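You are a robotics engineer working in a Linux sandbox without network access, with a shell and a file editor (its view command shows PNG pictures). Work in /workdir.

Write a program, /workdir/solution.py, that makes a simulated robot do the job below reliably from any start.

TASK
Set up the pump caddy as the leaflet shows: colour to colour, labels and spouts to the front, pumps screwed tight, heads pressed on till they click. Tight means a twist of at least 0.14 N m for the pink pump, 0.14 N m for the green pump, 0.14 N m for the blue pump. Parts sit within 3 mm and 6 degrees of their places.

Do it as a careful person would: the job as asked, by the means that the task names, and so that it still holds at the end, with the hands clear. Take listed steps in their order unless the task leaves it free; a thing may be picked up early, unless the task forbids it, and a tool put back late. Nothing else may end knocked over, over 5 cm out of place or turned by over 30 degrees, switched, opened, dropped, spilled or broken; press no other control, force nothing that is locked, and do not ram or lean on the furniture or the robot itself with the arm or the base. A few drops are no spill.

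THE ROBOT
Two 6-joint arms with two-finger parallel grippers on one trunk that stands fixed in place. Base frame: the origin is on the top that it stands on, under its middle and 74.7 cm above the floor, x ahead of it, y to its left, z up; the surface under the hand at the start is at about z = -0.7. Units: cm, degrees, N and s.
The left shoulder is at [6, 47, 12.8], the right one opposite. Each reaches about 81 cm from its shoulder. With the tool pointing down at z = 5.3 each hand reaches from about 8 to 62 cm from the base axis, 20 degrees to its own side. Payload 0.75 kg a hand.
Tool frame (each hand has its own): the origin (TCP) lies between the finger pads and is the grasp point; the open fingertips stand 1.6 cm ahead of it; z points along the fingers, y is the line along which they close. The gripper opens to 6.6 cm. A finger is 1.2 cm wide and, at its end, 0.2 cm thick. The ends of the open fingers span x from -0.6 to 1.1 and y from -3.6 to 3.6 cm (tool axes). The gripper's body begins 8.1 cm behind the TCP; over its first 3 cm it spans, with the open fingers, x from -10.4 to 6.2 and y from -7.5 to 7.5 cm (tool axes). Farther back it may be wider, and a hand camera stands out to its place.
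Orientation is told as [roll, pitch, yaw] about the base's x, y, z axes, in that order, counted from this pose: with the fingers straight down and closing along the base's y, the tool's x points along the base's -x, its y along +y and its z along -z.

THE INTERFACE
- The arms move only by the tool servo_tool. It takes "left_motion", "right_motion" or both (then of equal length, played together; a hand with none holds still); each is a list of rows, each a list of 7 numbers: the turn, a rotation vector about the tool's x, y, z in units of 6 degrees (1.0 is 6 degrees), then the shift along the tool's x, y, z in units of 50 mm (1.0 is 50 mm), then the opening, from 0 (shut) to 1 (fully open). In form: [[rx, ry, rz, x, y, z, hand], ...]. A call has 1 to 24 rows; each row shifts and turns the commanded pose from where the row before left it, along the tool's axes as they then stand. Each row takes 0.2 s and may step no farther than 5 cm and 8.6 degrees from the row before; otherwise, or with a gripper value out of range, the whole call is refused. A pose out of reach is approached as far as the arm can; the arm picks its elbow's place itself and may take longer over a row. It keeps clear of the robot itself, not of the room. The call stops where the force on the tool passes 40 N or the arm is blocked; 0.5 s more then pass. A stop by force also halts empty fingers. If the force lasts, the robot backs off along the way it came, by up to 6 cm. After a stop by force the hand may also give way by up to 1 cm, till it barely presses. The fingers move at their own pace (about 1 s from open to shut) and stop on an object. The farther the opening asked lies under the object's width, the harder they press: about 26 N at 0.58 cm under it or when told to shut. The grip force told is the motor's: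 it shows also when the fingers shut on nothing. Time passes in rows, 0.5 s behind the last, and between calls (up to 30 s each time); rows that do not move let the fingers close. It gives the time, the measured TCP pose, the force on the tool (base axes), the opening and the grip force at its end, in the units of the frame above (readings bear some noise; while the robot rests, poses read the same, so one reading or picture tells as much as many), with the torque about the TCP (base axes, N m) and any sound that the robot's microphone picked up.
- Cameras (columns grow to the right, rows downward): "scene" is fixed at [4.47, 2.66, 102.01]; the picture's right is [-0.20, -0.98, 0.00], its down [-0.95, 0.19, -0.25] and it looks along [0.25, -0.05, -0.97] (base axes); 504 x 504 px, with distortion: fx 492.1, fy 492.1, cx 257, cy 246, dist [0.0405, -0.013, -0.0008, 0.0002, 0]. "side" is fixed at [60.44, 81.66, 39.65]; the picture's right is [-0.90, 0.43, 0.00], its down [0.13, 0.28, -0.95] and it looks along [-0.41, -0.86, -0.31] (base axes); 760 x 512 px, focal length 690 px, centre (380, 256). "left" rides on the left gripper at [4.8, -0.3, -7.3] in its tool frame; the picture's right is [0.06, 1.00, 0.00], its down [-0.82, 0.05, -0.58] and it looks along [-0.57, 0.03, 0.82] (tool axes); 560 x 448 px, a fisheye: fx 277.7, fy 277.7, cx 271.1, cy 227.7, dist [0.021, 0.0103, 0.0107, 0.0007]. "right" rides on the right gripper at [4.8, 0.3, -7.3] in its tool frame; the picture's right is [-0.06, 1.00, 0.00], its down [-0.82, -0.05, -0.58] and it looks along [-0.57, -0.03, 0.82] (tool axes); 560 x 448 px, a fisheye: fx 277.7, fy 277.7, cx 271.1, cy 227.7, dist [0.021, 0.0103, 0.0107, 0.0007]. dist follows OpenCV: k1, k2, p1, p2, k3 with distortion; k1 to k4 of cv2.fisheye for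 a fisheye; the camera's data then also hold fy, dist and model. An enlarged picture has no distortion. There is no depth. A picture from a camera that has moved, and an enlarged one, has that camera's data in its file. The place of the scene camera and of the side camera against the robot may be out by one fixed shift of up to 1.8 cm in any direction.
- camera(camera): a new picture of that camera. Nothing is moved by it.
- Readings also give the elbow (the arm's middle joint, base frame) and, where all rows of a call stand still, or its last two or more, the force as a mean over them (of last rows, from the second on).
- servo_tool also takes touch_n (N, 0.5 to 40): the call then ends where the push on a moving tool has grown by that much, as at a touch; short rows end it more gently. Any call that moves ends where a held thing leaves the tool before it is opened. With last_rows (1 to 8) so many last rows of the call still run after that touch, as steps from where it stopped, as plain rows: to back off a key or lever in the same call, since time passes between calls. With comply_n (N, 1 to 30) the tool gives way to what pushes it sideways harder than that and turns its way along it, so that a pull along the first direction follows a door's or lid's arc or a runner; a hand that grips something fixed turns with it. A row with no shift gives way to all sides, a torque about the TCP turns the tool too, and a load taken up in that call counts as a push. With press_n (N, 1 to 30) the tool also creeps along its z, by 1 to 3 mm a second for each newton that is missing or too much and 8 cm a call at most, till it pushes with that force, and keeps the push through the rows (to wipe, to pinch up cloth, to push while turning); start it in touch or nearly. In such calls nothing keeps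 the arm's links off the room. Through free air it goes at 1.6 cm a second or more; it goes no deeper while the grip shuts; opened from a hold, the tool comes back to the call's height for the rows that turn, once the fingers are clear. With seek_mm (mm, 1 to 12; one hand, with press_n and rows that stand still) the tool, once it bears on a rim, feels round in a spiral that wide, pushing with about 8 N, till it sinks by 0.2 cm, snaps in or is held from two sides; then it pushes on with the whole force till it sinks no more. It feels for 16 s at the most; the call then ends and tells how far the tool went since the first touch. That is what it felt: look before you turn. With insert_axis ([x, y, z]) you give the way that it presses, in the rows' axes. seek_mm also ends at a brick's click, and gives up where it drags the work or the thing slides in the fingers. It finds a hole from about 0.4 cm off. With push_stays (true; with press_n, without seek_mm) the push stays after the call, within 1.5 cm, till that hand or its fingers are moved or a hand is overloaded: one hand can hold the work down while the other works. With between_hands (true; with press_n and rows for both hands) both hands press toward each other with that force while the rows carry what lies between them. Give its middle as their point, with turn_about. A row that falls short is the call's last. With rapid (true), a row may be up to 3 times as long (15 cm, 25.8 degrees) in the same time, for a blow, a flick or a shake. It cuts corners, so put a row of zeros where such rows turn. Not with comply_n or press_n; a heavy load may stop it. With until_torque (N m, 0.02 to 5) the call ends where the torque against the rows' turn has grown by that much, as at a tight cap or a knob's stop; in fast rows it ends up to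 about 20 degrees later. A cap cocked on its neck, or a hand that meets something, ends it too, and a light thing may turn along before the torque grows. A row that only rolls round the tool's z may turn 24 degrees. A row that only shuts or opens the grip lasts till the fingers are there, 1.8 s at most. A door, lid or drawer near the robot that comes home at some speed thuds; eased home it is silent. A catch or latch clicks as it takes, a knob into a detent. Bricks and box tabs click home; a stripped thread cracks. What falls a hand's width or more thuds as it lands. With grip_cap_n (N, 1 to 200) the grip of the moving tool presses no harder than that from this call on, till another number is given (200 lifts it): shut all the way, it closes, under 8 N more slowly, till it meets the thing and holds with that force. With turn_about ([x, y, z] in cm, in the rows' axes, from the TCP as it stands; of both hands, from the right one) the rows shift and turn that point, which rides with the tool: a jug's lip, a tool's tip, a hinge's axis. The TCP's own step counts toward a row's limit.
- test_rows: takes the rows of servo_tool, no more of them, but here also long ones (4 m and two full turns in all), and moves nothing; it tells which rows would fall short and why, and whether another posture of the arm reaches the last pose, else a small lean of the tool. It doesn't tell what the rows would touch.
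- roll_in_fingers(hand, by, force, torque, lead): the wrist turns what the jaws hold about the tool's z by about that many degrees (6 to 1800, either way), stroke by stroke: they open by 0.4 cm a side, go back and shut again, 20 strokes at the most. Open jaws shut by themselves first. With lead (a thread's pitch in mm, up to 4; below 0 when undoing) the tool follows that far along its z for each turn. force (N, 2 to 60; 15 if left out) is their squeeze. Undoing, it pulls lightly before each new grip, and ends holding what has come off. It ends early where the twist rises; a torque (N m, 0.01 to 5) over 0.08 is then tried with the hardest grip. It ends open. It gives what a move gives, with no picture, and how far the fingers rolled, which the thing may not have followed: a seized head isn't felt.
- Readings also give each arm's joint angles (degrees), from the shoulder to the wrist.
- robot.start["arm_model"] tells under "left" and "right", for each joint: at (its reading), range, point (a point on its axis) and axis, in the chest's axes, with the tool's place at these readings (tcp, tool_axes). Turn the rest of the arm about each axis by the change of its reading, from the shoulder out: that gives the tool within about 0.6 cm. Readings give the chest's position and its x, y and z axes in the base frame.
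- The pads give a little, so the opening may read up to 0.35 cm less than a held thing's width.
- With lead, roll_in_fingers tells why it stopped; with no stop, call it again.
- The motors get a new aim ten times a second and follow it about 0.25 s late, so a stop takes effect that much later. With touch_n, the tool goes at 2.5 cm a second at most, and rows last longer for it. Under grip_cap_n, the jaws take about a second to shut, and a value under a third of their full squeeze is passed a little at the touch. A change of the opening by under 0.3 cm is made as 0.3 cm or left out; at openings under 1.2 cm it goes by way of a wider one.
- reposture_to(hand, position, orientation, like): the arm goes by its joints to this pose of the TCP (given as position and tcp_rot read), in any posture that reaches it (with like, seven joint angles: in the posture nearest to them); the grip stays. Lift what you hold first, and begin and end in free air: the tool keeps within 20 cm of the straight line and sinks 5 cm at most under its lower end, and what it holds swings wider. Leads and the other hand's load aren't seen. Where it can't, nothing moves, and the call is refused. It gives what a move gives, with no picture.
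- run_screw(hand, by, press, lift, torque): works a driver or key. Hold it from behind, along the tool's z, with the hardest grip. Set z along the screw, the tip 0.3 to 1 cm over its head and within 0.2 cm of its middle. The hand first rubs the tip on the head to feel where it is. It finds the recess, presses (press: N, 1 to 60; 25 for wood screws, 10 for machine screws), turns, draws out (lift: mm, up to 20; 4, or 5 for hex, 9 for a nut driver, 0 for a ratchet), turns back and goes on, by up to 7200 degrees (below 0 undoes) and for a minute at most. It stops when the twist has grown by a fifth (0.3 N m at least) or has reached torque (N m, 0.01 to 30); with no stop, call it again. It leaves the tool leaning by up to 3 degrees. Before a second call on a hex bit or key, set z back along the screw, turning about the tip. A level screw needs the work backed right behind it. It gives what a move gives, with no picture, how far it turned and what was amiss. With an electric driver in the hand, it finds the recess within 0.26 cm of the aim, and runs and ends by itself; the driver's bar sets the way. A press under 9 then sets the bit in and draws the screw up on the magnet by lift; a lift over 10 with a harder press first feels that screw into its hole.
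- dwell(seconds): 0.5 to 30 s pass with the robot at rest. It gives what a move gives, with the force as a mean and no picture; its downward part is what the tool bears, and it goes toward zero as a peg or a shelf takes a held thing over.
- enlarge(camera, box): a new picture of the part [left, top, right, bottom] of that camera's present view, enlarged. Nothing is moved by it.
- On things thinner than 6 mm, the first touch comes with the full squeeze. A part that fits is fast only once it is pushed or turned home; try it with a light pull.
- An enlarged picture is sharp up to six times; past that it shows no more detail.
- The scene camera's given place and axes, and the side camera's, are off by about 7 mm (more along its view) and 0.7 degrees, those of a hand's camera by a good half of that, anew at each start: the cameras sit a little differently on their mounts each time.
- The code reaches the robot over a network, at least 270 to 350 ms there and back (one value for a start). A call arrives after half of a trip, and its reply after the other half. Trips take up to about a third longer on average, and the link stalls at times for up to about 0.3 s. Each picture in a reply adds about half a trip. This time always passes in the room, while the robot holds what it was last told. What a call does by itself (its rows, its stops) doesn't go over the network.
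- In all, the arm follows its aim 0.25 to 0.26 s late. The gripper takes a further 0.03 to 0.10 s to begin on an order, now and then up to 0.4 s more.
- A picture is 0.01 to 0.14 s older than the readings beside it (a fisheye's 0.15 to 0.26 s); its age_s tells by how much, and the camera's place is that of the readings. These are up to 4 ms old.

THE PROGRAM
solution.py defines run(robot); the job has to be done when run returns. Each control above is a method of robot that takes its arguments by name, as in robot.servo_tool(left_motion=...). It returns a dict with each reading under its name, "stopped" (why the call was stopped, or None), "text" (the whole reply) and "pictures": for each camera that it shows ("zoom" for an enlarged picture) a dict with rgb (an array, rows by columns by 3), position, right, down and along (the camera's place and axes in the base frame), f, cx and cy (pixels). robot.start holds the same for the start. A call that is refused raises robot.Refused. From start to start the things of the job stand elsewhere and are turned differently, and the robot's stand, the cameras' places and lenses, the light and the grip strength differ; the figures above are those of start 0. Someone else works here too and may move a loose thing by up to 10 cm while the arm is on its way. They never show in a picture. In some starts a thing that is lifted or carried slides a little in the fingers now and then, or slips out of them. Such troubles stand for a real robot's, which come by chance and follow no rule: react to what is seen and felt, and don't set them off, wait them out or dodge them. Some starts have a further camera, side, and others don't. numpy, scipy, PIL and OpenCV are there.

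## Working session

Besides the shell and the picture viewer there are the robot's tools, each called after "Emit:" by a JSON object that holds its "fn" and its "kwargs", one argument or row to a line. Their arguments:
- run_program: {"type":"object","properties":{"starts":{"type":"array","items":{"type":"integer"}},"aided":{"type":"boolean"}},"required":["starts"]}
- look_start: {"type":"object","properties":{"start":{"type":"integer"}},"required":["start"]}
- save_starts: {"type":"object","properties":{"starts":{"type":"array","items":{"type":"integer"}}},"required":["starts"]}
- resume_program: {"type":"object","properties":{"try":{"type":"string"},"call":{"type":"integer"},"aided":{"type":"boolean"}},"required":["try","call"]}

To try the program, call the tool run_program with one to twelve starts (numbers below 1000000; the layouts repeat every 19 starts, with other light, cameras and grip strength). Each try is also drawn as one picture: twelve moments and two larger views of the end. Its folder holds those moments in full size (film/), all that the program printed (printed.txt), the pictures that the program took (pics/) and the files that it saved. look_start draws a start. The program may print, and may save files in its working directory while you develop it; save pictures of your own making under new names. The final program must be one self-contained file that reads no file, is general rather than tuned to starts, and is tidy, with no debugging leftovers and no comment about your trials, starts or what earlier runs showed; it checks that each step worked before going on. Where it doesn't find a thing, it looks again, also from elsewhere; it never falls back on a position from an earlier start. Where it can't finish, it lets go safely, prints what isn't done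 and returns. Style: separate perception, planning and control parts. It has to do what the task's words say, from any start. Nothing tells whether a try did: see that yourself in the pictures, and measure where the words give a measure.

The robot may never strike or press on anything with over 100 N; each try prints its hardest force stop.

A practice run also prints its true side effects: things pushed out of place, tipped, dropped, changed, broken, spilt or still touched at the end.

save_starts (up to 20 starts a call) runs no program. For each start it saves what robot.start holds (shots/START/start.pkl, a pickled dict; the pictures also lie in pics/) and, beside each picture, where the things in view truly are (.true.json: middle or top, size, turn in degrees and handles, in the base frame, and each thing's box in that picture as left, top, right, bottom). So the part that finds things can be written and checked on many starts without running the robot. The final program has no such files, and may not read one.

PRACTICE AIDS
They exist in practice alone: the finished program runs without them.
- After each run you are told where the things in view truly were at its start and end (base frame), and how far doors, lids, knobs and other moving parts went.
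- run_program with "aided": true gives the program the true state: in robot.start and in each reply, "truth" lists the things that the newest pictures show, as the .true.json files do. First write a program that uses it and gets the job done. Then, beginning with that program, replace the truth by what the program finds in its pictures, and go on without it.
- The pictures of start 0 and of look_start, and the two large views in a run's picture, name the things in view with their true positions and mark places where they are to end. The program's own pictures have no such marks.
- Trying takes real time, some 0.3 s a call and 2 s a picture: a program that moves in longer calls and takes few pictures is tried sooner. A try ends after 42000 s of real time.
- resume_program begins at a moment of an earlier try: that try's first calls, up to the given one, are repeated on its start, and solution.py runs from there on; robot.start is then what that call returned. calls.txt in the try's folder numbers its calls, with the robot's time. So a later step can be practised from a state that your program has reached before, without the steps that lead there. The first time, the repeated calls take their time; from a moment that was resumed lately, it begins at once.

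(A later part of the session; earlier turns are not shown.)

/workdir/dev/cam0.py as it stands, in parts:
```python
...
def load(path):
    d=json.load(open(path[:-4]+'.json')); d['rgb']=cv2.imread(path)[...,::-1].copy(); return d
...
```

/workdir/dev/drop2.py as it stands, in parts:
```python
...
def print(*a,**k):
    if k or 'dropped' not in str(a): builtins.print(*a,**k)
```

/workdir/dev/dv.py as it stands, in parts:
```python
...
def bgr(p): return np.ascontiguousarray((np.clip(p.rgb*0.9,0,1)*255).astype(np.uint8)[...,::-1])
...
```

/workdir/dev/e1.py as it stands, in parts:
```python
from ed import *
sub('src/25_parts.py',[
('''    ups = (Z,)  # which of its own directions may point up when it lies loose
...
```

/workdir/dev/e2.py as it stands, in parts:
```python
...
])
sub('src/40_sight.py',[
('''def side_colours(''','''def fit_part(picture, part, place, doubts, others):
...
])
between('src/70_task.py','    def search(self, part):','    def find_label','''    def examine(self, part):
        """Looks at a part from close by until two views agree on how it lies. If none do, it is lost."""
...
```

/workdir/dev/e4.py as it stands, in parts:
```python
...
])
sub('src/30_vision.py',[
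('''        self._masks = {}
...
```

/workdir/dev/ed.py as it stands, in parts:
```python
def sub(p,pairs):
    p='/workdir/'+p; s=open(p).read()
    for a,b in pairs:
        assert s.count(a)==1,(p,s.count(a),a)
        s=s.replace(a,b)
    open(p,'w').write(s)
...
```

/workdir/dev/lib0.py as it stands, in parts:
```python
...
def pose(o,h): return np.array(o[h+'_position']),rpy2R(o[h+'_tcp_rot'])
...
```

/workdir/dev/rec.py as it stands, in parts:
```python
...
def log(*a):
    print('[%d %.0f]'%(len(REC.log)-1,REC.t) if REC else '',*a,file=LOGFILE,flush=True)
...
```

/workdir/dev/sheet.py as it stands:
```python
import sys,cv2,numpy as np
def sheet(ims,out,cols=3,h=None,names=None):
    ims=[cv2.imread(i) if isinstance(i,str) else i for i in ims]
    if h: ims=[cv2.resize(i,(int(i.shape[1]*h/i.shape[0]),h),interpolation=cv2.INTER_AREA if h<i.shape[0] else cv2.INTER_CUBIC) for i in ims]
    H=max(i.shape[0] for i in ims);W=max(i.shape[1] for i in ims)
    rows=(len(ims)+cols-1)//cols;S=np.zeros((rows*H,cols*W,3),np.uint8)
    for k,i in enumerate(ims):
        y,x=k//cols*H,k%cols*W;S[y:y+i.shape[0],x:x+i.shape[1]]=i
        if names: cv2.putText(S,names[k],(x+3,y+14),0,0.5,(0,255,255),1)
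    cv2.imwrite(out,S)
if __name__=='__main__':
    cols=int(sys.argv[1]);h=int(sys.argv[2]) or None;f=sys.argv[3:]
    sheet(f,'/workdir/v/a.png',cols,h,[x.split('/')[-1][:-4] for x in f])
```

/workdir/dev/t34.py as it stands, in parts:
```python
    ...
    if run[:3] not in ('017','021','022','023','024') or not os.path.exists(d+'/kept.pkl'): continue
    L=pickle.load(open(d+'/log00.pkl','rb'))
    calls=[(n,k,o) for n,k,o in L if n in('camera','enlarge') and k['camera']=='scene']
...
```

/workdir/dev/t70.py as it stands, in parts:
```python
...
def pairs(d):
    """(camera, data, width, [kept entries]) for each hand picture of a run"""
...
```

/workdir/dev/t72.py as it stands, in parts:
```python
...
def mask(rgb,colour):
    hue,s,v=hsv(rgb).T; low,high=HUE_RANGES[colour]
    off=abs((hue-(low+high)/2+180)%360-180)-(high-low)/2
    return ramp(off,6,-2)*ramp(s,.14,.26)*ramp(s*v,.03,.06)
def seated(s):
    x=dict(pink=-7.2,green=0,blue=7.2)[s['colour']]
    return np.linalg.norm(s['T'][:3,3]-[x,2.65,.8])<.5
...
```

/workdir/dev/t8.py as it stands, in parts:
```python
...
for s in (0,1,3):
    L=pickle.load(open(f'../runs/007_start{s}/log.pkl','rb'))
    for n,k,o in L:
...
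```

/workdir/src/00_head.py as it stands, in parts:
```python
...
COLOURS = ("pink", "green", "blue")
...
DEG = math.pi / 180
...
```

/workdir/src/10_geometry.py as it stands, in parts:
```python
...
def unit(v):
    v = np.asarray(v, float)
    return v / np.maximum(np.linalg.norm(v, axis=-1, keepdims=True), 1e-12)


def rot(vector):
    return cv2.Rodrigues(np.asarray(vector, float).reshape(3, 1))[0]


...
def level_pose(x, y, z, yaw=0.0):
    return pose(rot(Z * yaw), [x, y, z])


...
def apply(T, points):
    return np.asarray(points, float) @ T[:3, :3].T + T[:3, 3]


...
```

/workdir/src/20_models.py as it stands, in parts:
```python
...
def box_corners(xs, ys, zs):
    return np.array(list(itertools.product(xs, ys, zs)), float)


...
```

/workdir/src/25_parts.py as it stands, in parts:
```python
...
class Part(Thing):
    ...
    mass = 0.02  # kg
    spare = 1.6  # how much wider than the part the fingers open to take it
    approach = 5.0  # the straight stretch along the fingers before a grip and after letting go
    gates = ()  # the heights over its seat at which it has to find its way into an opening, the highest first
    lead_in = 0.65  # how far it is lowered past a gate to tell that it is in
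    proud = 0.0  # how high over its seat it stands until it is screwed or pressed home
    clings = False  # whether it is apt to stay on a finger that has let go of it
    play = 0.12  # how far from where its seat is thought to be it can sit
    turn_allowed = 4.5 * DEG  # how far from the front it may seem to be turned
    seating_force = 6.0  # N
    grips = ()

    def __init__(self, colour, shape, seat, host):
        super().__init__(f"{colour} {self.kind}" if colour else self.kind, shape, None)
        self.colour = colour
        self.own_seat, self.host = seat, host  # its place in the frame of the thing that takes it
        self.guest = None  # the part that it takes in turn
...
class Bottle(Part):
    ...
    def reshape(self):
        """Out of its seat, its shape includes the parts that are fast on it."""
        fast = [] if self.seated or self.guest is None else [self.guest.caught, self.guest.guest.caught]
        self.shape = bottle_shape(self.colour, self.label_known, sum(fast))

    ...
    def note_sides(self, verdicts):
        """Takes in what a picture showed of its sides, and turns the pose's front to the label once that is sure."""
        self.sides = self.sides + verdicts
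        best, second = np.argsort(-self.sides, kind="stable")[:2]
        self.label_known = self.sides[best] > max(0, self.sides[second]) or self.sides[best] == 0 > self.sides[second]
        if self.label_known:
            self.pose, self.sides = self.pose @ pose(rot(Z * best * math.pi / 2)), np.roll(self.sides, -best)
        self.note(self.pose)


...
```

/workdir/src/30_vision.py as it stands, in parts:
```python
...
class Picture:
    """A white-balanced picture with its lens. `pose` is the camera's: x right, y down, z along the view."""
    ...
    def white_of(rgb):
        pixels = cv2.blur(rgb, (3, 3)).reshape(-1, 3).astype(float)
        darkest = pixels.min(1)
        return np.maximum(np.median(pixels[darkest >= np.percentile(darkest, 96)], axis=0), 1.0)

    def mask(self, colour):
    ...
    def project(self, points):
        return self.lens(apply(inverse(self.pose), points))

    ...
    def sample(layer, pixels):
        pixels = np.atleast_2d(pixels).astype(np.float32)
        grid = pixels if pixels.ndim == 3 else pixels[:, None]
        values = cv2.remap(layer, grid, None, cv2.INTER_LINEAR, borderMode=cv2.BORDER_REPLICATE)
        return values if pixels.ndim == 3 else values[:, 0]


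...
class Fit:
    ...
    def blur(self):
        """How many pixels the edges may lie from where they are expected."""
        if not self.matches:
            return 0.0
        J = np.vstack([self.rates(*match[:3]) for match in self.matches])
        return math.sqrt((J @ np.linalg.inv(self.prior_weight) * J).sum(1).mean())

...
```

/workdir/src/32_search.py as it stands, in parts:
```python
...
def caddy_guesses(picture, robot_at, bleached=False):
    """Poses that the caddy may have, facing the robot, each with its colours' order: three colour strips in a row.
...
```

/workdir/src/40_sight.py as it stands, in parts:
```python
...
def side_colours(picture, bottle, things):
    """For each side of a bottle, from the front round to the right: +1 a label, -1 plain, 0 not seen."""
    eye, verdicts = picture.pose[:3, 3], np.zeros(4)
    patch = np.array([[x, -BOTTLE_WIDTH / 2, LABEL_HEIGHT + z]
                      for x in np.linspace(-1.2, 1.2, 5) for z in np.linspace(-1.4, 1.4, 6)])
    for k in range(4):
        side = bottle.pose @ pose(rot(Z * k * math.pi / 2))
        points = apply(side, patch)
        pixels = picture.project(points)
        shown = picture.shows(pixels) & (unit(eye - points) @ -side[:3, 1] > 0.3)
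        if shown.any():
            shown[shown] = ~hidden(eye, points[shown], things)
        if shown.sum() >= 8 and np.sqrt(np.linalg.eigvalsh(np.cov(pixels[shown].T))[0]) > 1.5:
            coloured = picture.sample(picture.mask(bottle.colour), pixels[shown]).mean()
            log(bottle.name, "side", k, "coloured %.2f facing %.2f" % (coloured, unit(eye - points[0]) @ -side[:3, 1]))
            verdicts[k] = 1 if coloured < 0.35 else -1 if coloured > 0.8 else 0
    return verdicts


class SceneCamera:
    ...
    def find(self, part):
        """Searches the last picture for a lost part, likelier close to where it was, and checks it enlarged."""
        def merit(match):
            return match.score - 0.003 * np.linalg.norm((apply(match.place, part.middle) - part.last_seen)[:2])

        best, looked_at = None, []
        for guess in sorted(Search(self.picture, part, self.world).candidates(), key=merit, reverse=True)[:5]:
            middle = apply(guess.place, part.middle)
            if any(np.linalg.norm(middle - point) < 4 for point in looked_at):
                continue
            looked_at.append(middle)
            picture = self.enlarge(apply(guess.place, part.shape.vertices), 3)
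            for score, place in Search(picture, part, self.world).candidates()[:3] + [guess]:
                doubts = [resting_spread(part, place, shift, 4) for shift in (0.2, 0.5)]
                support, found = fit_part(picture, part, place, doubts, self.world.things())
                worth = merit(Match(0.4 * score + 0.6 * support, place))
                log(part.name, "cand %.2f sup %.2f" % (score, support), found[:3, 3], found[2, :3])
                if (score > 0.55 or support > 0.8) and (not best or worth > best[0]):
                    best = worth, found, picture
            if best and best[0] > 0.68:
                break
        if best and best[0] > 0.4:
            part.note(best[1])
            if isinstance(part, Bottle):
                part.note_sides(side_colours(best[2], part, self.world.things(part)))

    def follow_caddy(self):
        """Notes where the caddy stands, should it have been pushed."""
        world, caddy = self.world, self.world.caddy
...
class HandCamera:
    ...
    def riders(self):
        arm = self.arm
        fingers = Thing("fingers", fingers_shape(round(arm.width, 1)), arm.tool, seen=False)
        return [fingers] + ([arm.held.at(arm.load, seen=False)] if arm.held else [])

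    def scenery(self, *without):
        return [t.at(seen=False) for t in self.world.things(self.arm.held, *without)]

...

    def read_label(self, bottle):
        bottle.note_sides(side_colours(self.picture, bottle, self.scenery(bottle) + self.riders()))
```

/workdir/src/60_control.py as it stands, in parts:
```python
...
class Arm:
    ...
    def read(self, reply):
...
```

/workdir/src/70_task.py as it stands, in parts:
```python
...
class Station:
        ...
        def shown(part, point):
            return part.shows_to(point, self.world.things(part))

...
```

```bash
cd /workdir/dev && cat > t73.py <<'EOF'
from t72 import *
G=collections.defaultdict(list); B=collections.defaultdict(list)
for c in C: G[c['run'],c['cam']].append(c)
for s in S: B[s['run'],s['cam']].append(s)
def chroma(v): return np.log(v[[0,2]]/v[1])
rows=[]
for key,cs in G.items():
    w=cs[-1]['white']; r={}
    for n in ('top','front','board'):
        a=np.vstack([c[n] for c in cs]); clip=(a.max(1)>248).mean() if len(a) else 0; a=a[a.max(1)<=248]
        r[n]=np.median(a,0) if len(a)>30 else np.full(3,np.nan); r[n+'c']=clip
    lab=[np.median(s['rgb'],0) for s in B[key] if seated(s) and s['normal'][1]<-.9 and not(s['run']=='040_start479' and s['colour']=='green')]
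    r['label']=np.median(lab,0) if lab else np.full(3,np.nan)
    for c in COLOURS:
        a=[np.median(s['shoulder'],0) for s in B[key] if s['colour']==c and len(s['shoulder'])>5]
        r[c]=np.median(a,0) if a else np.full(3,np.nan)
    r['white']=w; r['key']=key; rows.append(r)
if __name__=='__main__':
  for ref in ('white','top','front','board'):
    print('ref',ref)
    for n in ('white','top','front','board','label')+COLOURS:
        if n==ref: continue
        a=np.array([chroma(r[n]/r[ref]) for r in rows]); a=a[np.isfinite(a).all(1)]
        print('  ',n.ljust(6),len(a),'med',np.median(a,0),'sd',(a.std(0)*10),'min',a.min(0),'max',a.max(0))
  print('brightness top/white',np.nanpercentile([r['top'][1]/r['white'][1] for r in rows],Q))
  for r in sorted(rows,key=lambda r:-np.nan_to_num(np.linalg.norm(chroma(r['top']/r['white']))))[:12]: print(r['key'],r['white'],r['top'],'%.2f'%r['topc'],chroma(r['top']/r['white']),chroma(r['label']/r['white']))
EOF
python3 t73.py
```

```text
ref white
   top    218 med [ 0.00  0.00] sd [ 0.32  0.25] min [-0.04 -0.20] max [ 0.22  0.04]
   front  91 med [ 0.05 -0.09] sd [ 0.37  0.28] min [-0.02 -0.18] max [ 0.23 -0.02]
   board  218 med [ 0.06 -0.11] sd [ 0.34  0.32] min [-0.00 -0.33] max [ 0.26 -0.04]
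   label  140 med [ 0.03 -0.02] sd [ 0.36  0.30] min [-0.05 -0.16] max [ 0.23  0.04]
   pink   88 med [ 0.59  0.24] sd [ 0.69  0.80] min [ 0.40 -0.21] max [ 0.78  0.38]
   green  134 med [-0.53 -0.50] sd [ 0.68  0.74] min [-0.66 -0.67] max [-0.28 -0.32]
   blue   123 med [-0.50  0.49] sd [ 1.16  0.72] min [-0.74  0.29] max [-0.19  0.65]
ref top
   white  218 med [-0.00 -0.00] sd [ 0.32  0.25] min [-0.22 -0.04] max [ 0.04  0.20]
   front  91 med [ 0.05 -0.09] sd [ 0.24  0.21] min [-0.02 -0.13] max [ 0.13 -0.04]
   board  218 med [ 0.05 -0.12] sd [ 0.13  0.25] min [ 0.02 -0.19] max [ 0.13 -0.06]
   label  140 med [ 0.02 -0.03] sd [ 0.21  0.24] min [-0.03 -0.09] max [ 0.06  0.05]
   pink   88 med [ 0.59  0.24] sd [ 0.70  0.79] min [ 0.39 -0.21] max [ 0.76  0.36]
   green  134 med [-0.54 -0.50] sd [ 0.57  0.69] min [-0.66 -0.67] max [-0.37 -0.32]
   blue   123 med [-0.51  0.48] sd [ 1.05  0.68] min [-0.74  0.29] max [-0.21  0.65]
ref front
   white  91 med [-0.05  0.09] sd [ 0.37  0.28] min [-0.23  0.02] max [ 0.02  0.18]
   top    91 med [-0.05  0.09] sd [ 0.24  0.21] min [-0.13  0.04] max [ 0.02  0.13]
   board  91 med [ 0.01 -0.03] sd [ 0.25  0.28] min [-0.08 -0.11] max [ 0.08  0.04]
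   label  73 med [-0.03  0.06] sd [ 0.25  0.28] min [-0.09 -0.02] max [ 0.02  0.13]
   pink   59 med [ 0.54  0.33] sd [ 0.69  0.78] min [ 0.36 -0.10] max [ 0.71  0.41]
   green  80 med [-0.58 -0.41] sd [ 0.64  0.72] min [-0.74 -0.60] max [-0.45 -0.25]
   blue   63 med [-0.57  0.58] sd [ 0.94  0.72] min [-0.83  0.46] max [-0.38  0.74]
ref board
   white  218 med [-0.06  0.11] sd [ 0.34  0.32] min [-0.26  0.04] max [ 0.00  0.33]
   top    218 med [-0.05  0.12] sd [ 0.13  0.25] min [-0.13  0.06] max [-0.02  0.19]
   front  91 med [-0.01  0.03] sd [ 0.25  0.28] min [-0.08 -0.04] max [ 0.08  0.11]
   label  140 med [-0.03  0.09] sd [ 0.21  0.31] min [-0.10  0.03] max [ 0.01  0.21]
   pink   88 med [ 0.54  0.35] sd [ 0.67  0.80] min [ 0.36 -0.07] max [ 0.71  0.51]
   green  134 med [-0.59 -0.38] sd [ 0.56  0.66] min [-0.71 -0.55] max [-0.41 -0.18]
   blue   123 med [-0.56  0.60] sd [ 1.04  0.75] min [-0.79  0.42] max [-0.26  0.81]
brightness top/white [ 0.64  0.68  0.75  0.84  0.90  0.94  1.03  1.08  1.08]
('040_start479', 'left') [ 254.00  254.00  254.00] [ 201.56  161.44  148.43] 0.81 [ 0.22 -0.08] [ 0.23 -0.09]
('027_start411', 'right') [ 254.00  254.00  254.00] [ 202.71  187.51  153.06] 0.65 [ 0.08 -0.20] [ 0.08 -0.16]
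('029_start426', 'left') [ 255.00  255.00  227.00] [ 227.71  191.88  162.21] 0.67 [ 0.17 -0.05] [ 0.17 -0.08]
('023_start207', 'left') [ 255.00  254.00  253.00] [ 188.47  163.24  153.88] 0.57 [ 0.14 -0.06] [ 0.13 -0.12]
('028_start411', 'right') [ 254.00  254.00  240.00] [ 216.18  199.62  167.96] 0.80 [ 0.08 -0.12] [ 0.07 -0.12]
('026_start395', 'right') [ 254.00  253.00  230.00] [ 200.42  175.36  151.25] 0.67 [ 0.13 -0.05] [ nan  nan]
('038_start460', 'right') [ 255.00  255.00  253.00] [ 198.17  173.48  165.32] 0.61 [ 0.13 -0.04] [ nan  nan]
('026_start384', 'right') [ 255.00  241.00  196.00] [ 193.50  162.49  130.41] 0.59 [ 0.12 -0.01] [ 0.10  0.04]
('028_start418', 'right') [ 255.00  254.00  249.00] [ 212.72  205.45  179.83] 0.84 [ 0.03 -0.11] [ nan  nan]
('030_start427', 'left') [ 255.00  252.00  218.00] [ 209.30  187.80  167.35] 0.67 [ 0.10  0.03] [ 0.10  0.00]
('027_start412', 'left') [ 255.00  254.00  253.00] [ 228.21  212.70  197.56] 0.49 [ 0.07 -0.07] [ 0.11 -0.10]
('036_start445', 'right') [ 254.00  242.00  194.00] [ 215.68  187.32  148.36] 0.41 [ 0.09 -0.01] [ nan  nan]
```

```bash
cd /workdir/dev && cat > t74.py <<'EOF'
from t73 import *
from t70 import pairs
def white2(rgb,lim=245,q=96):
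    pixels=cv2.blur(rgb,(3,3)).reshape(-1,3).astype(float)
    ok=cv2.dilate(rgb.max(-1),np.ones((3,3))).ravel()<lim
    pixels=pixels[ok]
    d=pixels.min(1)
    return np.maximum(np.median(pixels[d>=np.percentile(d,q)],axis=0),1.0)
R={r['key']:r for r in rows}
worst=sorted(rows,key=lambda r:-np.nan_to_num(np.linalg.norm(chroma(r['top']/r['white']))))[:12]
for run in sorted({r['key'][0] for r in worst}):
    out=collections.defaultdict(list)
    for name,data,width,es in pairs('/workdir/runs/'+run):
        if width>6.4 and es[0]['things'][0][0]=='caddy' and len(es[0]['marks'])>150:
            t=R[run,name]['top']; out[name].append(np.r_[chroma(t/Picture.white_of(data['rgb'])),chroma(t/white2(data['rgb'])),chroma(t/white2(data['rgb'],252))])
    for name,a in out.items(): a=np.array(a); print(run,name.ljust(5),len(a),np.median(a,0),'sd',a.std(0))
EOF
python3 t74.py
```

```text
023_start207 right 2 [ 0.07 -0.01 -0.03 -0.01 -0.00 -0.00] sd [ 0.00  0.01  0.00  0.00  0.03  0.00]
023_start207 left  7 [ 0.14 -0.01 -0.01  0.06  0.00  0.07] sd [ 0.02  0.04  0.02  0.03  0.03  0.03]
026_start384 left  8 [ 0.03 -0.01 -0.01 -0.01 -0.01 -0.01] sd [ 0.05  0.00  0.00  0.00  0.01  0.00]
026_start384 right 1 [ 0.04 -0.02 -0.01 -0.02 -0.01  0.00] sd [ 0.00  0.00  0.00  0.00  0.00  0.00]
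026_start395 right 4 [ 0.08 -0.01  0.01  0.04  0.01  0.01] sd [ 0.03  0.02  0.01  0.03  0.02  0.02]
026_start395 left  3 [ 0.04 -0.05  0.04 -0.05  0.04 -0.05] sd [ 0.02  0.04  0.02  0.04  0.02  0.04]
027_start411 right 7 [ 0.08 -0.11  0.01  0.02  0.01 -0.02] sd [ 0.00  0.06  0.01  0.02  0.01  0.03]
027_start411 left  4 [-0.01  0.02 -0.01  0.02 -0.01  0.02] sd [ 0.01  0.04  0.01  0.04  0.01  0.04]
027_start412 right 6 [ 0.01 -0.03 -0.01 -0.00 -0.01  0.00] sd [ 0.01  0.01  0.01  0.02  0.02  0.02]
027_start412 left  1 [ 0.05 -0.00 -0.02  0.02 -0.02  0.02] sd [ 0.00  0.00  0.00  0.00  0.00  0.00]
028_start411 right 14 [ 0.08 -0.13  0.01  0.02  0.01  0.01] sd [ 0.00  0.04  0.01  0.02  0.01  0.02]
028_start411 left  3 [-0.01  0.04 -0.01  0.03 -0.01  0.04] sd [ 0.00  0.03  0.00  0.03  0.01  0.03]
028_start418 right 6 [ 0.03 -0.13 -0.00 -0.01 -0.00 -0.01] sd [ 0.00  0.00  0.00  0.01  0.00  0.01]
028_start418 left  9 [ 0.01  0.03  0.01  0.00  0.01  0.02] sd [ 0.01  0.05  0.01  0.04  0.01  0.04]
029_start426 right 2 [ 0.02  0.05  0.02  0.05  0.02  0.05] sd [ 0.01  0.01  0.01  0.01  0.01  0.01]
030_start427 right 5 [ 0.00  0.01 -0.00  0.01 -0.00  0.01] sd [ 0.01  0.01  0.00  0.00  0.00  0.00]
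036_start445 right 2 [-0.01 -0.00 -0.02  0.02 -0.01 -0.00] sd [ 0.00  0.00  0.01  0.02  0.00  0.00]
036_start445 left  3 [ 0.02 -0.12 -0.02  0.00 -0.02 -0.00] sd [ 0.02  0.07  0.00  0.00  0.00  0.00]
038_start460 left  8 [ 0.03  0.00  0.01  0.01  0.02  0.01] sd [ 0.03  0.03  0.02  0.02  0.01  0.01]
040_start479 left  9 [ 0.22 -0.08  0.00  0.01  0.00  0.00] sd [ 0.02  0.01  0.01  0.02  0.01  0.03]
040_start479 right 8 [ 0.04 -0.01  0.01  0.02  0.03 -0.00] sd [ 0.01  0.01  0.04  0.02  0.03  0.01]
```

```bash
cd /workdir/dev && cat > t75.py <<'EOF'
from t73 import *
R={r['key']:r for r in rows}
for s in S:
    r=R.get((s['run'],s['cam'])); w=s['white']
    if r is not None and w.max()>248: w=r['top']*(w/r['top']).max()
    s['w']=w; s['m']=mask(s['rgb']/w,s['colour']).mean(); p=np.median(s['rgb']/w,0)
    s['lo']=p.min(); s['sat']=1-p.min()/p.max()
    s['f3']=p.min()/np.percentile((s['rim']/w).min(1),30) if len(s['rim'])>3 else np.nan
    s['f2']=p.min()/np.median((s['shoulder']/w).min(1)) if len(s['shoulder'])>3 else np.nan
    s['mr']=mask(s['rim']/w,s['colour']).mean() if len(s['rim'])>3 else np.nan
    s['truth']=None if not seated(s) else (s['normal'][1]<-.9) if not(s['run']=='040_start479' and s['colour']=='green') else False if s['normal'][1]<-.9 else None
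if __name__=='__main__':
  print(np.histogram([s['m'] for s in S],np.r_[0,.02,.05,.1,.15,.2,.25,.35,.5,.65,.8,1.01]))
  for name,sel in (('m<.02',lambda s:s['m']<.02),('m>.8',lambda s:s['m']>.8)):
    for f in ('lo','sat','f2','f3'): print(name,f,np.nanpercentile([s[f] for s in S if sel(s)],Q))
  for s in sorted(S,key=lambda s:s['m']):
    if .02<=s['m']<.5 or s['m']<.02 and (s['lo']<.33 or s['f3']<1.15): print(s['run'],s['cam'][0],s['call'],s['colour'].ljust(5),s['k'],str(s['truth']).ljust(5),'fac %.2f m %.2f mr %.2f lo %.2f sat %.2f f2 %.2f f3 %.2f sup %.2f n %d'%(s['facing'],s['m'],s['mr'],s['lo'],s['sat'],s['f2'],s['f3'],s['sup'],len(s['rgb'])))
EOF
python3 t75.py > /tmp/o.txt; wc -l /tmp/o.txt; head -110 /tmp/o.txt
```

```text
25 /tmp/o.txt
(array([ 1007,     0,     0,     0,     0,     1,     2,    11,    23,    67,  1957]), array([ 0.00,  0.02,  0.05,  0.10,  0.15,  0.20,  0.25,  0.35,  0.50,  0.65,  0.80,  1.01]))
m<.02 lo [ 0.33  0.41  0.45  0.53  0.60  0.69  0.90  1.08  1.20]
m<.02 sat [ 0.00  0.00  0.01  0.03  0.06  0.10  0.16  0.20  0.25]
m<.02 f2 [  0.91   1.05   1.19   1.53   2.00   2.77   4.20   6.35  19.34]
m<.02 f3 [ 1.06  1.42  1.75  2.33  2.84  3.54  4.37  4.89  5.96]
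m>.8 lo [ 0.03  0.14  0.17  0.22  0.26  0.33  0.45  0.57  0.75]
m>.8 sat [ 0.26  0.29  0.33  0.40  0.45  0.52  0.61  0.65  0.86]
m>.8 f2 [ 0.41  0.53  0.60  0.85  1.25  1.64  1.98  3.72  9.17]
m>.8 f3 [ 0.17  0.69  0.76  0.90  1.01  1.14  1.30  1.46  2.13]
028_start413 r 307 blue  0 None  fac 0.30 m 0.00 mr 0.29 lo 0.41 sat 0.13 f2 1.78 f3 1.06 sup 0.99 n 15
038_start463 r 85 blue  1 None  fac 0.36 m 0.00 mr 0.45 lo 0.33 sat 0.24 f2 nan f3 1.88 sup 0.87 n 30
028_start411 r 200 blue  0 None  fac 0.99 m 0.23 mr 1.00 lo 0.82 sat 0.18 f2 nan f3 3.51 sup 0.92 n 30
022_start193 l 1687 green 1 None  fac 0.34 m 0.33 mr 1.00 lo 0.30 sat 0.19 f2 nan f3 1.35 sup 0.56 n 20
028_start411 r 198 blue  1 None  fac 0.58 m 0.33 mr 0.51 lo 0.40 sat 0.13 f2 nan f3 1.97 sup 0.64 n 30
028_start413 r 447 green 1 False fac 0.34 m 0.37 mr 0.39 lo 0.24 sat 0.17 f2 0.68 f3 1.14 sup 0.98 n 30
040_start479 l 214 green 0 None  fac 0.34 m 0.37 mr 0.50 lo 0.26 sat 0.16 f2 1.13 f3 1.21 sup 0.63 n 30
027_start412 r 556 pink  1 False fac 0.34 m 0.39 mr 0.47 lo 0.29 sat 0.27 f2 nan f3 1.17 sup 1.00 n 24
028_start413 r 398 green 1 False fac 0.35 m 0.39 mr 0.41 lo 0.25 sat 0.18 f2 0.67 f3 1.12 sup 0.94 n 30
028_start419 r 355 green 1 False fac 0.36 m 0.40 mr 0.45 lo 0.20 sat 0.18 f2 0.68 f3 1.16 sup 0.91 n 30
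028_start411 r 202 blue  0 None  fac 0.99 m 0.40 mr 1.00 lo 0.82 sat 0.20 f2 nan f3 3.31 sup 0.91 n 30
027_start412 r 227 green 2 None  fac 0.42 m 0.41 mr 0.07 lo 0.59 sat 0.15 f2 nan f3 0.93 sup 0.92 n 30
040_start479 l 216 green 0 None  fac 0.35 m 0.42 mr 0.50 lo 0.27 sat 0.15 f2 1.19 f3 1.21 sup 0.67 n 30
036_start413 r 151 green 1 False fac 0.35 m 0.46 mr 0.41 lo 0.24 sat 0.20 f2 0.65 f3 1.14 sup 0.95 n 30
029_start428 r 178 green 1 False fac 0.37 m 0.47 mr 0.50 lo 0.20 sat 0.21 f2 0.65 f3 1.17 sup 0.95 n 30
022_start193 r 827 blue  0 None  fac 0.85 m 0.47 mr 0.70 lo 0.56 sat 0.25 f2 nan f3 2.22 sup 0.50 n 30
```

```bash
cd /workdir/dev && cat ed.py && python3 - <<'EOF'
from ed import *
sub('src/30_vision.py',[('''        pixels = cv2.blur(rgb, (3, 3)).reshape(-1, 3).astype(float)
        darkest = pixels.min(1)
        return np.maximum(np.median(pixels[darkest >= np.percentile(darkest, 96)], axis=0), 1.0)
''','''        """The colour of the palest pixels. Its tint comes from those that are not overexposed."""
        def palest(pixels):
            darkest = pixels.min(1)
            return np.maximum(np.median(pixels[darkest >= np.percentile(darkest, 96)], axis=0), 1.0)

        smooth, peak = cv2.blur(rgb, (3, 3)).reshape(-1, 3), cv2.dilate(rgb.max(-1), np.ones((3, 3))).ravel()
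        tint = palest(smooth[peak <= max(248, np.percentile(peak, 20))])
        return tint * (palest(smooth) / tint).max()
''')])
sub('src/40_sight.py',[('''            log(bottle.name, "side", k, "coloured %.2f facing %.2f" % (coloured, unit(eye - points[0]) @ -side[:3, 1]))
            verdicts[k] = 1 if coloured < 0.35 else -1 if coloured > 0.8 else 0
''','''            rgb = np.median(picture.sample(picture.rgb, pixels[shown]), axis=0)
            pale = rgb.min() > max(0.36, 0.72 * rgb.max())
            log(bottle.name, "side", k, "coloured %.2f facing %.2f" % (coloured, unit(eye - points[0]) @ -side[:3, 1]), rgb)
            verdicts[k] = 1 if pale and coloured < 0.12 else -1 if coloured > 0.8 else 0
'''),('''    def read_label(self, bottle):
        bottle.note_sides(side_colours(self.picture, bottle, self.scenery(bottle) + self.riders()))
''','''    def read_label(self, bottle):
        """Notes what the last picture shows of a bottle's sides. Tells whether the label showed on one."""
        verdicts = side_colours(self.picture, bottle, self.scenery(bottle) + self.riders())
        bottle.note_sides(verdicts)
        return verdicts.max() > 0
''')])
sub('src/25_parts.py',[('self.sides = self.sides + verdicts','self.sides = np.sign(self.sides) + verdicts'),
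 ('turn_allowed = 4.5 * DEG  # how far from the front it may seem to be turned','turn_allowed = 9 * DEG  # how far from the front it may seem to be turned; a pocket itself allows only 3 degrees')])
sub('src/70_task.py',[('''                    if isinstance(part, Bottle):
                        eye.read_label(part)
                    if part.done and shown(part, eye.picture.pose[:3, 3]) > 0.5:
                        doubted.remove(part)
''','''                    plain = eye.read_label(part) if isinstance(part, Bottle) \\
                        else shown(part, eye.picture.pose[:3, 3]) > 0.5
                    if part.done and plain:
                        doubted.remove(part)
''')])
EOF
ls t5*.py t6*.py; grep -l shots t*.py | tail -5
```

```text
def sub(p,pairs):
    p='/workdir/'+p; s=open(p).read()
    for a,b in pairs:
        assert s.count(a)==1,(p,s.count(a),a)
        s=s.replace(a,b)
    open(p,'w').write(s)
def between(p,a,b,new):
    p='/workdir/'+p; s=open(p).read(); i=s.index(a); j=s.index(b,i+1) if b else len(s)
    open(p,'w').write(s[:i]+new+s[j:])
t5.py
t50.py
t51.py
t52.py
t53.py
t54.py
t55.py
t56.py
t57.py
t6.py
t60.py
t61.py
t62.py
t63.py
t64.py
t65.py
t11.py
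t18.py
t55.py
t56.py
t57.py
```

```bash
cd /workdir/dev && head -40 t57.py; ls ../runs/*/log00.pkl | tr '\n' ' ' | sed 's#../runs/##g; s#/log00.pkl##g'; cat > t76.py <<'EOF'
from dv import *
def old(rgb):
    pixels=cv2.blur(rgb,(3,3)).reshape(-1,3).astype(float); d=pixels.min(1)
    return np.maximum(np.median(pixels[d>=np.percentile(d,96)],axis=0),1.0)
n=collections.Counter()
for f in sorted(glob.glob('/workdir/shots/*/start.pkl')):
    s=pickle.load(open(f,'rb'))
    for name,data in s['pictures'].items():
        a,b=old(data['rgb']),Picture.white_of(data['rgb']); r=b/a; n[name]+=1
        if r.max()>1.03:
            n[name,'changed']+=1
            g=[len(caddy_guesses(Picture(data,w),np.zeros(3))) for w in (a,b)]
            if name=='scene' or g[0]!=g[1]: print(f.split('/')[3],name,a,r,g)
print(n)
EOF
python3 t76.py
```

```text
from dv import *
import json
D=pickle.load(open('/tmp/lights.pkl','rb'))
R=[]
for s,(data,P) in D.items():
    p=Picture(data); p.pose=P; raw=data['rgb'].astype(np.float32)
    col=lambda pts: np.median(p.sample(raw,p.project(np.array(pts,float))),axis=0)
    cad=col([[x,y,3.6] for x in (-3.6,3.6) for y in (1,2,3,4)]+[[x,y,3.6] for x in (-9.7,9.7) for y in (-2,-3,-4)])
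    brd=col([[x,y,0] for x in range(-24,25,4) for y in (10,14,18,21)])
    st=[col([[x+d,STRIP_Y,3.6] for d in (-1,-.5,0,.5,1)]) for x in (-7.2,0,7.2)]
    hsv=lambda c,w: cv2.cvtColor((c/w).astype(np.float32)[None,None],cv2.COLOR_RGB2HSV)[0,0]
    R.append(np.r_[s,p.white,cad,brd,np.concatenate([hsv(c,p.white)[:2] for c in st]),np.concatenate([hsv(c,cad)[:2] for c in st])])
R=np.array(R); R[:,[10,16]]=(R[:,[10,16]]-180)%360+180
np.set_printoptions(precision=2,suppress=True,linewidth=200)
for n,sl in (('white',slice(1,4)),('caddy',slice(4,7)),('board',slice(7,10)),('strips/white',slice(10,16)),('strips/caddy',slice(16,22))):
    print(n); print(np.percentile(R[:,sl],[0,3,50,97,100],axis=0))
r=lambda a: np.c_[np.log(a[:,0]/a[:,1]),np.log(a[:,2]/a[:,1])]
print('white-caddy',np.percentile(r(R[:,1:4])-r(R[:,4:7]),[0,3,25,50,75,97,100],axis=0).T)
print('board-caddy',np.percentile(r(R[:,7:10])-r(R[:,4:7]),[0,3,25,50,75,97,100],axis=0).T)
print(R[np.argsort(R[:,11])[:8]][:,[0,1,2,3,4,5,6,10,11,16,17]])
ims=[cv2.imread(sorted(glob.glob(f'/workdir/runs/0[2-9]*_start{s}/pics/*_scene.png'))[1])[150:400,130:380] for s in (213,397,413,441)]+[cv2.imread(f'/workdir/shots/{s}/pics/000_scene.png')[150:400,130:380] for s in (1008,1009,1016,1024,1030,1032,1050,1051)]
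sheet(ims,'/workdir/v/a.png',6,250,['']*12)
015_start0 015_start13 015_start2 015_start4 016_start0 016_start13 016_start17 016_start2 016_start4 017_start39 017_start41 017_start42 017_start43 017_start44 017_start45 017_start47 017_start48 017_start50 017_start52 017_start53 017_start54 021_start108 021_start112 021_start113 021_start95 021_start97 022_start200 031_start441 035_start213 040_start479 1 scene [ 254.00  233.00  228.00] [ 1.09  1.04  1.00] [2, 1]
1 right [ 238.00  220.00  209.00] [ 1.13  1.09  1.00] [1, 0]
1002 scene [ 254.00  221.00  201.00] [ 1.03  1.02  1.00] [1, 1]
1005 scene [ 255.00  254.00  249.00] [ 1.16  1.07  1.00] [2, 1]
1005 left [ 255.00  255.00  254.00] [ 1.20  1.08  1.00] [1, 0]
1010 right [ 254.00  254.00  226.00] [ 1.14  1.05  1.00] [1, 0]
1013 scene [ 224.00  187.00  148.00] [ 1.01  1.00  1.10] [2, 2]
1016 scene [ 254.00  235.00  215.00] [ 1.05  1.00  1.00] [1, 1]
1016 side [ 255.00  226.00  203.00] [ 1.11  1.00  1.01] [4, 3]
1018 left [ 254.00  252.00  246.00] [ 1.06  1.00  1.00] [1, 2]
1019 side [ 255.00  255.00  237.00] [ 1.07  1.04  1.00] [3, 4]
1022 side [ 254.00  254.00  218.00] [ 1.14  1.04  1.00] [3, 5]
1027 scene [ 254.00  233.00  204.00] [ 1.04  1.01  1.00] [2, 2]
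1030 left [ 255.00  239.00  221.00] [ 1.09  1.02  1.00] [1, 2]
1038 side [ 255.00  255.00  247.00] [ 1.25  1.21  1.00] [3, 1]
1039 scene [ 255.00  254.00  215.00] [ 1.04  1.02  1.00] [2, 2]
1040 right [ 255.00  243.00  234.00] [ 1.16  1.05  1.00] [1, 0]
1049 scene [ 255.00  234.00  204.00] [ 1.06  1.01  1.00] [1, 1]
1051 right [ 255.00  255.00  245.00] [ 1.40  1.17  1.00] [2, 1]
1055 scene [ 247.00  227.00  205.00] [ 1.03  1.02  1.00] [1, 1]
1055 side [ 254.00  246.00  235.00] [ 1.13  1.00  1.00] [2, 3]
1058 scene [ 255.00  237.00  214.00] [ 1.23  1.10  1.00] [2, 1]
1058 right [ 253.00  249.00  220.00] [ 1.20  1.06  1.00] [1, 0]
1058 left [ 255.00  254.00  246.00] [ 1.18  1.03  1.00] [1, 2]
11 left [ 255.00  237.00  198.00] [ 1.30  1.09  1.00] [1, 0]
12 side [ 254.00  235.00  191.00] [ 1.00  1.05  1.06] [0, 1]
18 left [ 255.00  233.00  206.00] [ 1.10  1.02  1.00] [1, 2]
3 side [ 254.00  254.00  243.00] [ 1.15  1.03  1.00] [1, 0]
Counter({'scene': 79, 'right': 79, 'left': 79, 'side': 79, ('left', 'changed'): 15, ('side', 'changed'): 14, ('right', 'changed'): 11, ('scene', 'changed'): 10})
```

```bash
cd /workdir/dev && cat ../shots/1058/pics/000_scene.true.json | head -c 600; echo; cat > t77.py <<'EOF'
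from dv import *
def palest(pixels,q=96):
    d=pixels.min(1); return np.maximum(np.median(pixels[d>=np.percentile(d,q)],axis=0),1.0)
def old(rgb): return palest(cv2.blur(rgb,(3,3)).reshape(-1,3))
def chroma(v): return np.log(v[[0,2]]/v[1])
ims=[];names=[]
for f in sorted(glob.glob('/workdir/shots/*/start.pkl')):
    s=pickle.load(open(f,'rb')); n=f.split('/')[3]
    T=json.load(open(f.replace('start.pkl','pics/000_scene.true.json'))); T=T if isinstance(T,list) else T['things']
    c=[t for t in T if 'caddy' in t['name']][0]; P=level_pose(*c['centre'][:2],c['centre'][2]-1.8,c['yaw']*DEG)
    if P[:3,1]@P[:3,3]<0: P=P@pose(rot(Z*math.pi))
    data=s['pictures']['scene']; p=Picture(data,np.ones(3))
    pts=apply(P,box_corners(np.arange(-24,25,2),np.arange(-9,22,2),(0,))); b=np.median(p.sample(p.rgb,p.project(pts)),0)
    a,w=old(data['rgb']),Picture.white_of(data['rgb'])
    if (w/a).max()>1.03:
        print(n,a,b,chroma(b/a)-[.055,-.115],chroma(b/w)-[.055,-.115])
        if (w/a).max()>1.08: ims+=[bgr(Picture(data,a)),bgr(Picture(data,w))]; names+=[n+' old',n+' new']
sheet(ims,'/workdir/v/a.png',4,380,names)
EOF
python3 t77.py
```

```text
{"time_s": 0.0, "things": [{"name": "pink shampoo bottle", "centre": [12.4, 13.8, 4.7], "size": [4.9, 4.9, 10.5], "yaw": -119.0, "tilt": 0, "foot_top_z": [-0.5, 10.0], "box": [283, 319, 310, 348]}, {"name": "green conditioner bottle", "centre": [39.8, 17.0, 5.6], "size": [4.9, 4.9, 10.5], "yaw": -2.0, "tilt": 0, "foot_top_z": [0.4, 10.9], "box": [168, 377, 201, 416]}, {"name": "blue body wash bottle", "centre": [35.8, 8.9, 5.6], "size": [4.9, 4.9, 10.5], "yaw": -44.0, "tilt": 0, "foot_top_z": [0.4, 10.9], "box": [172, 352, 197, 371]}, {"name": "drip trough", "centre": [36.9, -14.9, 1.4], "sizeTraceback (most recent call last):
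  File "/workdir/dev/t77.py", line 10, in <module>
    c=[t for t in T if 'caddy' in t['name']][0]; P=level_pose(*c['centre'][:2],c['centre'][2]-1.8,c['yaw']*DEG)
      ~~~~~~~~~~~~~~~~~~~~~~~~~~~~~~~~~~~~~~^^^
IndexError: list index out of range
```

```bash
cd /workdir/dev && python3 - <<'EOF'
s=open('t77.py').read()
i=s.index("    T=json"); j=s.index("    data=s[")
s=s[:i]+"    g=caddy_guesses(Picture(s['pictures']['scene']),np.zeros(3)) or caddy_guesses(Picture(s['pictures']['scene']),np.zeros(3),True)\n    if not g: print(n,'no guess'); continue\n    P=g[0][0]\n"+s[j:]
open('t77.py','w').write(s)
EOF
python3 t77.py
```

```text
1 [ 254.00  233.00  228.00] [ 214.30  174.27  152.49] [ 0.07  0.00] [ 0.02  0.04]
1002 [ 254.00  221.00  201.00] [ 164.98  135.53  108.35] [ 0.00 -0.01] [-0.02  0.00]
1005 [ 255.00  254.00  249.00] [ 203.20  170.06  142.56] [ 0.12 -0.04] [ 0.04  0.03]
1013 [ 224.00  187.00  148.00] [ 167.85  130.02   96.61] [ 0.02  0.05] [ 0.01 -0.04]
1016 [ 254.00  235.00  215.00] [ 194.68  163.32  133.85] [ 0.04  0.00] [-0.00  0.01]
1027 [ 254.00  233.00  204.00] [ 206.87  174.75  136.00] [ 0.03 -0.00] [-0.00  0.01]
1039 [ 255.00  254.00  215.00] [ 203.71  185.10  142.59] [ 0.04  0.02] [ 0.02  0.04]
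1049 [ 255.00  234.00  204.00] [ 175.78  143.78  107.99] [ 0.06 -0.03] [ 0.00 -0.03]
1055 [ 247.00  227.00  205.00] [ 174.38  151.43  121.65] [ 0.00 -0.00] [-0.01  0.02]
1058 [ 255.00  237.00  214.00] [ 211.96  168.95  134.00] [ 0.10 -0.01] [-0.01  0.08]
```

View /workdir/v/a.png

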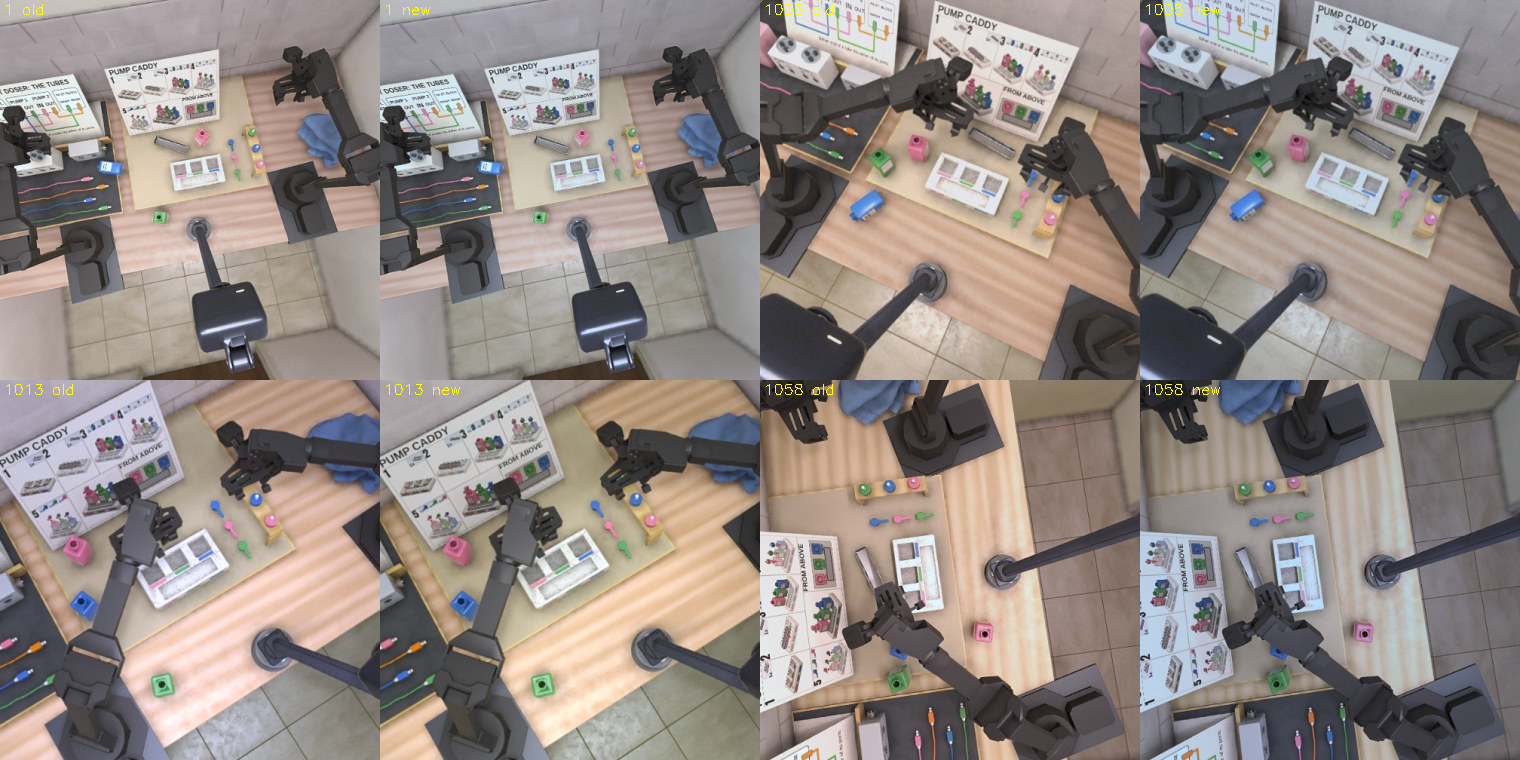

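```bash
cd /workdir/dev && cat > t78.py <<'EOF'
from t70 import *
def chroma(v): return np.log(v[[0,2]]/v[1])
low=lambda rgb: np.percentile(rgb,range(10,60,5),axis=(0,1)).mean(0)
V=[]
for d in sorted(glob.glob('/workdir/runs/*/kept.pkl')):
    d=os.path.dirname(d); run=os.path.basename(d)
    if int(run[:3])<17: continue
    K=pickle.load(open(d+'/kept.pkl','rb')); whole=None; out=[]; call=-1; aligned=os.path.exists(d+'/log00.pkl')
    for i,f in enumerate(sorted(glob.glob(d+'/log*.pkl'))):
        for n,k,o in pickle.load(open(f,'rb')):
            call+=1
            if n=='camera' and k['camera']=='scene': whole=Picture(o['pictures']['scene'])
            if n=='enlarge' and whole is not None:
                b=k['box']; z=o['pictures']['zoom']; crop=whole.rgb[b[1]:b[3],b[0]:b[2]]
                w1=z['rgb'].mean((0,1))/crop.mean((0,1)); w2=low(z['rgb'])/low(crop)
                out.append(np.r_[chroma(w1/w2),(z['rgb'].max(-1)>250).mean(),w2/whole.white])
                for e in K if aligned and i==0 else ():
                    m=e['marks']
                    if e['call']==call and 'bottle' in e['things'][0][0] and len(m) and ((abs(m[:,2])<1.3)&(m[:,3]>.25)).mean()>.7:
                        p=Picture(z,w1); p.pose=e['pose']; T=e['things'][0][1]
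                        for s in range(4):
                            side=T@pose(rot(Z*s*math.pi/2)); pts=apply(side,patch)
                            if (unit(p.pose[:3,3]-pts)@-side[:3,1]).min()>.3:
                                px=p.project(pts); rgb=np.median(p.sample(p.rgb,px),0); V.append((p.sample(p.mask(e['things'][0][0].split()[0]),px).mean(),rgb.min(),rgb.min()/rgb.max()))
    if out:
        a=np.array(out)
        if abs(a[:,:2]).max()>.03 or a[:,2].max()>.1: print(run,len(a),a[abs(a[:,:2]).max(1).argmax()],'maxclip %.2f'%a[:,2].max(),'sd',a[:,3:].std(0))
V=np.array(V); print(len(V)); print(np.unique(V[V[:,0]<.6].round(2),axis=0))
EOF
python3 t78.py 2>&1 | tail -60
```

```text
017_start43 14 [ 0.00  0.01  0.00  0.96  0.96  0.95] maxclip 0.11 sd [ 0.01  0.01  0.02]
017_start45 16 [ 0.01  0.01  0.14  0.97  0.98  0.97] maxclip 0.16 sd [ 0.02  0.02  0.02]
017_start53 19 [ 0.02 -0.01  0.01  0.94  0.96  0.96] maxclip 0.12 sd [ 0.02  0.02  0.02]
021_start112 12 [-0.01  0.01  0.00  0.99  0.98  0.97] maxclip 0.26 sd [ 0.03  0.03  0.03]
022_start195 1 [ 0.01  0.00  0.36  0.98  0.98  0.97] maxclip 0.36 sd [ 0.00  0.00  0.00]
023_start192 8 [ 0.00 -0.00  0.05  0.93  0.94  0.93] maxclip 0.12 sd [ 0.00  0.00  0.00]
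024_start192 2 [ 0.01 -0.01  0.12  0.94  0.94  0.94] maxclip 0.12 sd [ 0.00  0.00  0.00]
024_start215 8 [ 0.02 -0.03  0.39  0.90  0.90  0.89] maxclip 0.87 sd [ 0.04  0.03  0.01]
026_start384 6 [-0.00 -0.01  0.10  1.01  1.00  1.01] maxclip 0.19 sd [ 0.01  0.01  0.01]
027_start409 7 [ 0.00  0.01  0.11  0.97  0.98  0.96] maxclip 0.11 sd [ 0.01  0.01  0.01]
027_start413 10 [-0.00  0.01  0.06  1.00  0.99  0.98] maxclip 0.55 sd [ 0.01  0.01  0.01]
028_start413 18 [-0.00 -0.02  0.15  0.97  0.97  0.98] maxclip 0.57 sd [ 0.01  0.01  0.01]
031_start441 2 [ 0.00  0.00  0.10  0.99  0.99  0.99] maxclip 0.10 sd [ 0.00  0.00  0.00]
035_start213 31 [ 0.02  0.01  0.19  0.93  0.94  0.93] maxclip 0.45 sd [ 0.02  0.02  0.02]
036_start413 2 [-0.01 -0.01  0.55  0.97  0.96  0.95] maxclip 0.55 sd [ 0.01  0.01  0.00]
036_start441 4 [-0.00  0.01  0.02  1.00  1.00  0.99] maxclip 0.12 sd [ 0.01  0.00  0.00]
038_start458 3 [ 0.01  0.00  0.13  0.97  0.97  0.96] maxclip 0.13 sd [ 0.01  0.01  0.01]
040_start479 16 [ 0.02  0.01  0.26  0.96  0.96  0.95] maxclip 0.40 sd [ 0.04  0.04  0.04]
9
[[ 0.00  0.85  0.97]]
```

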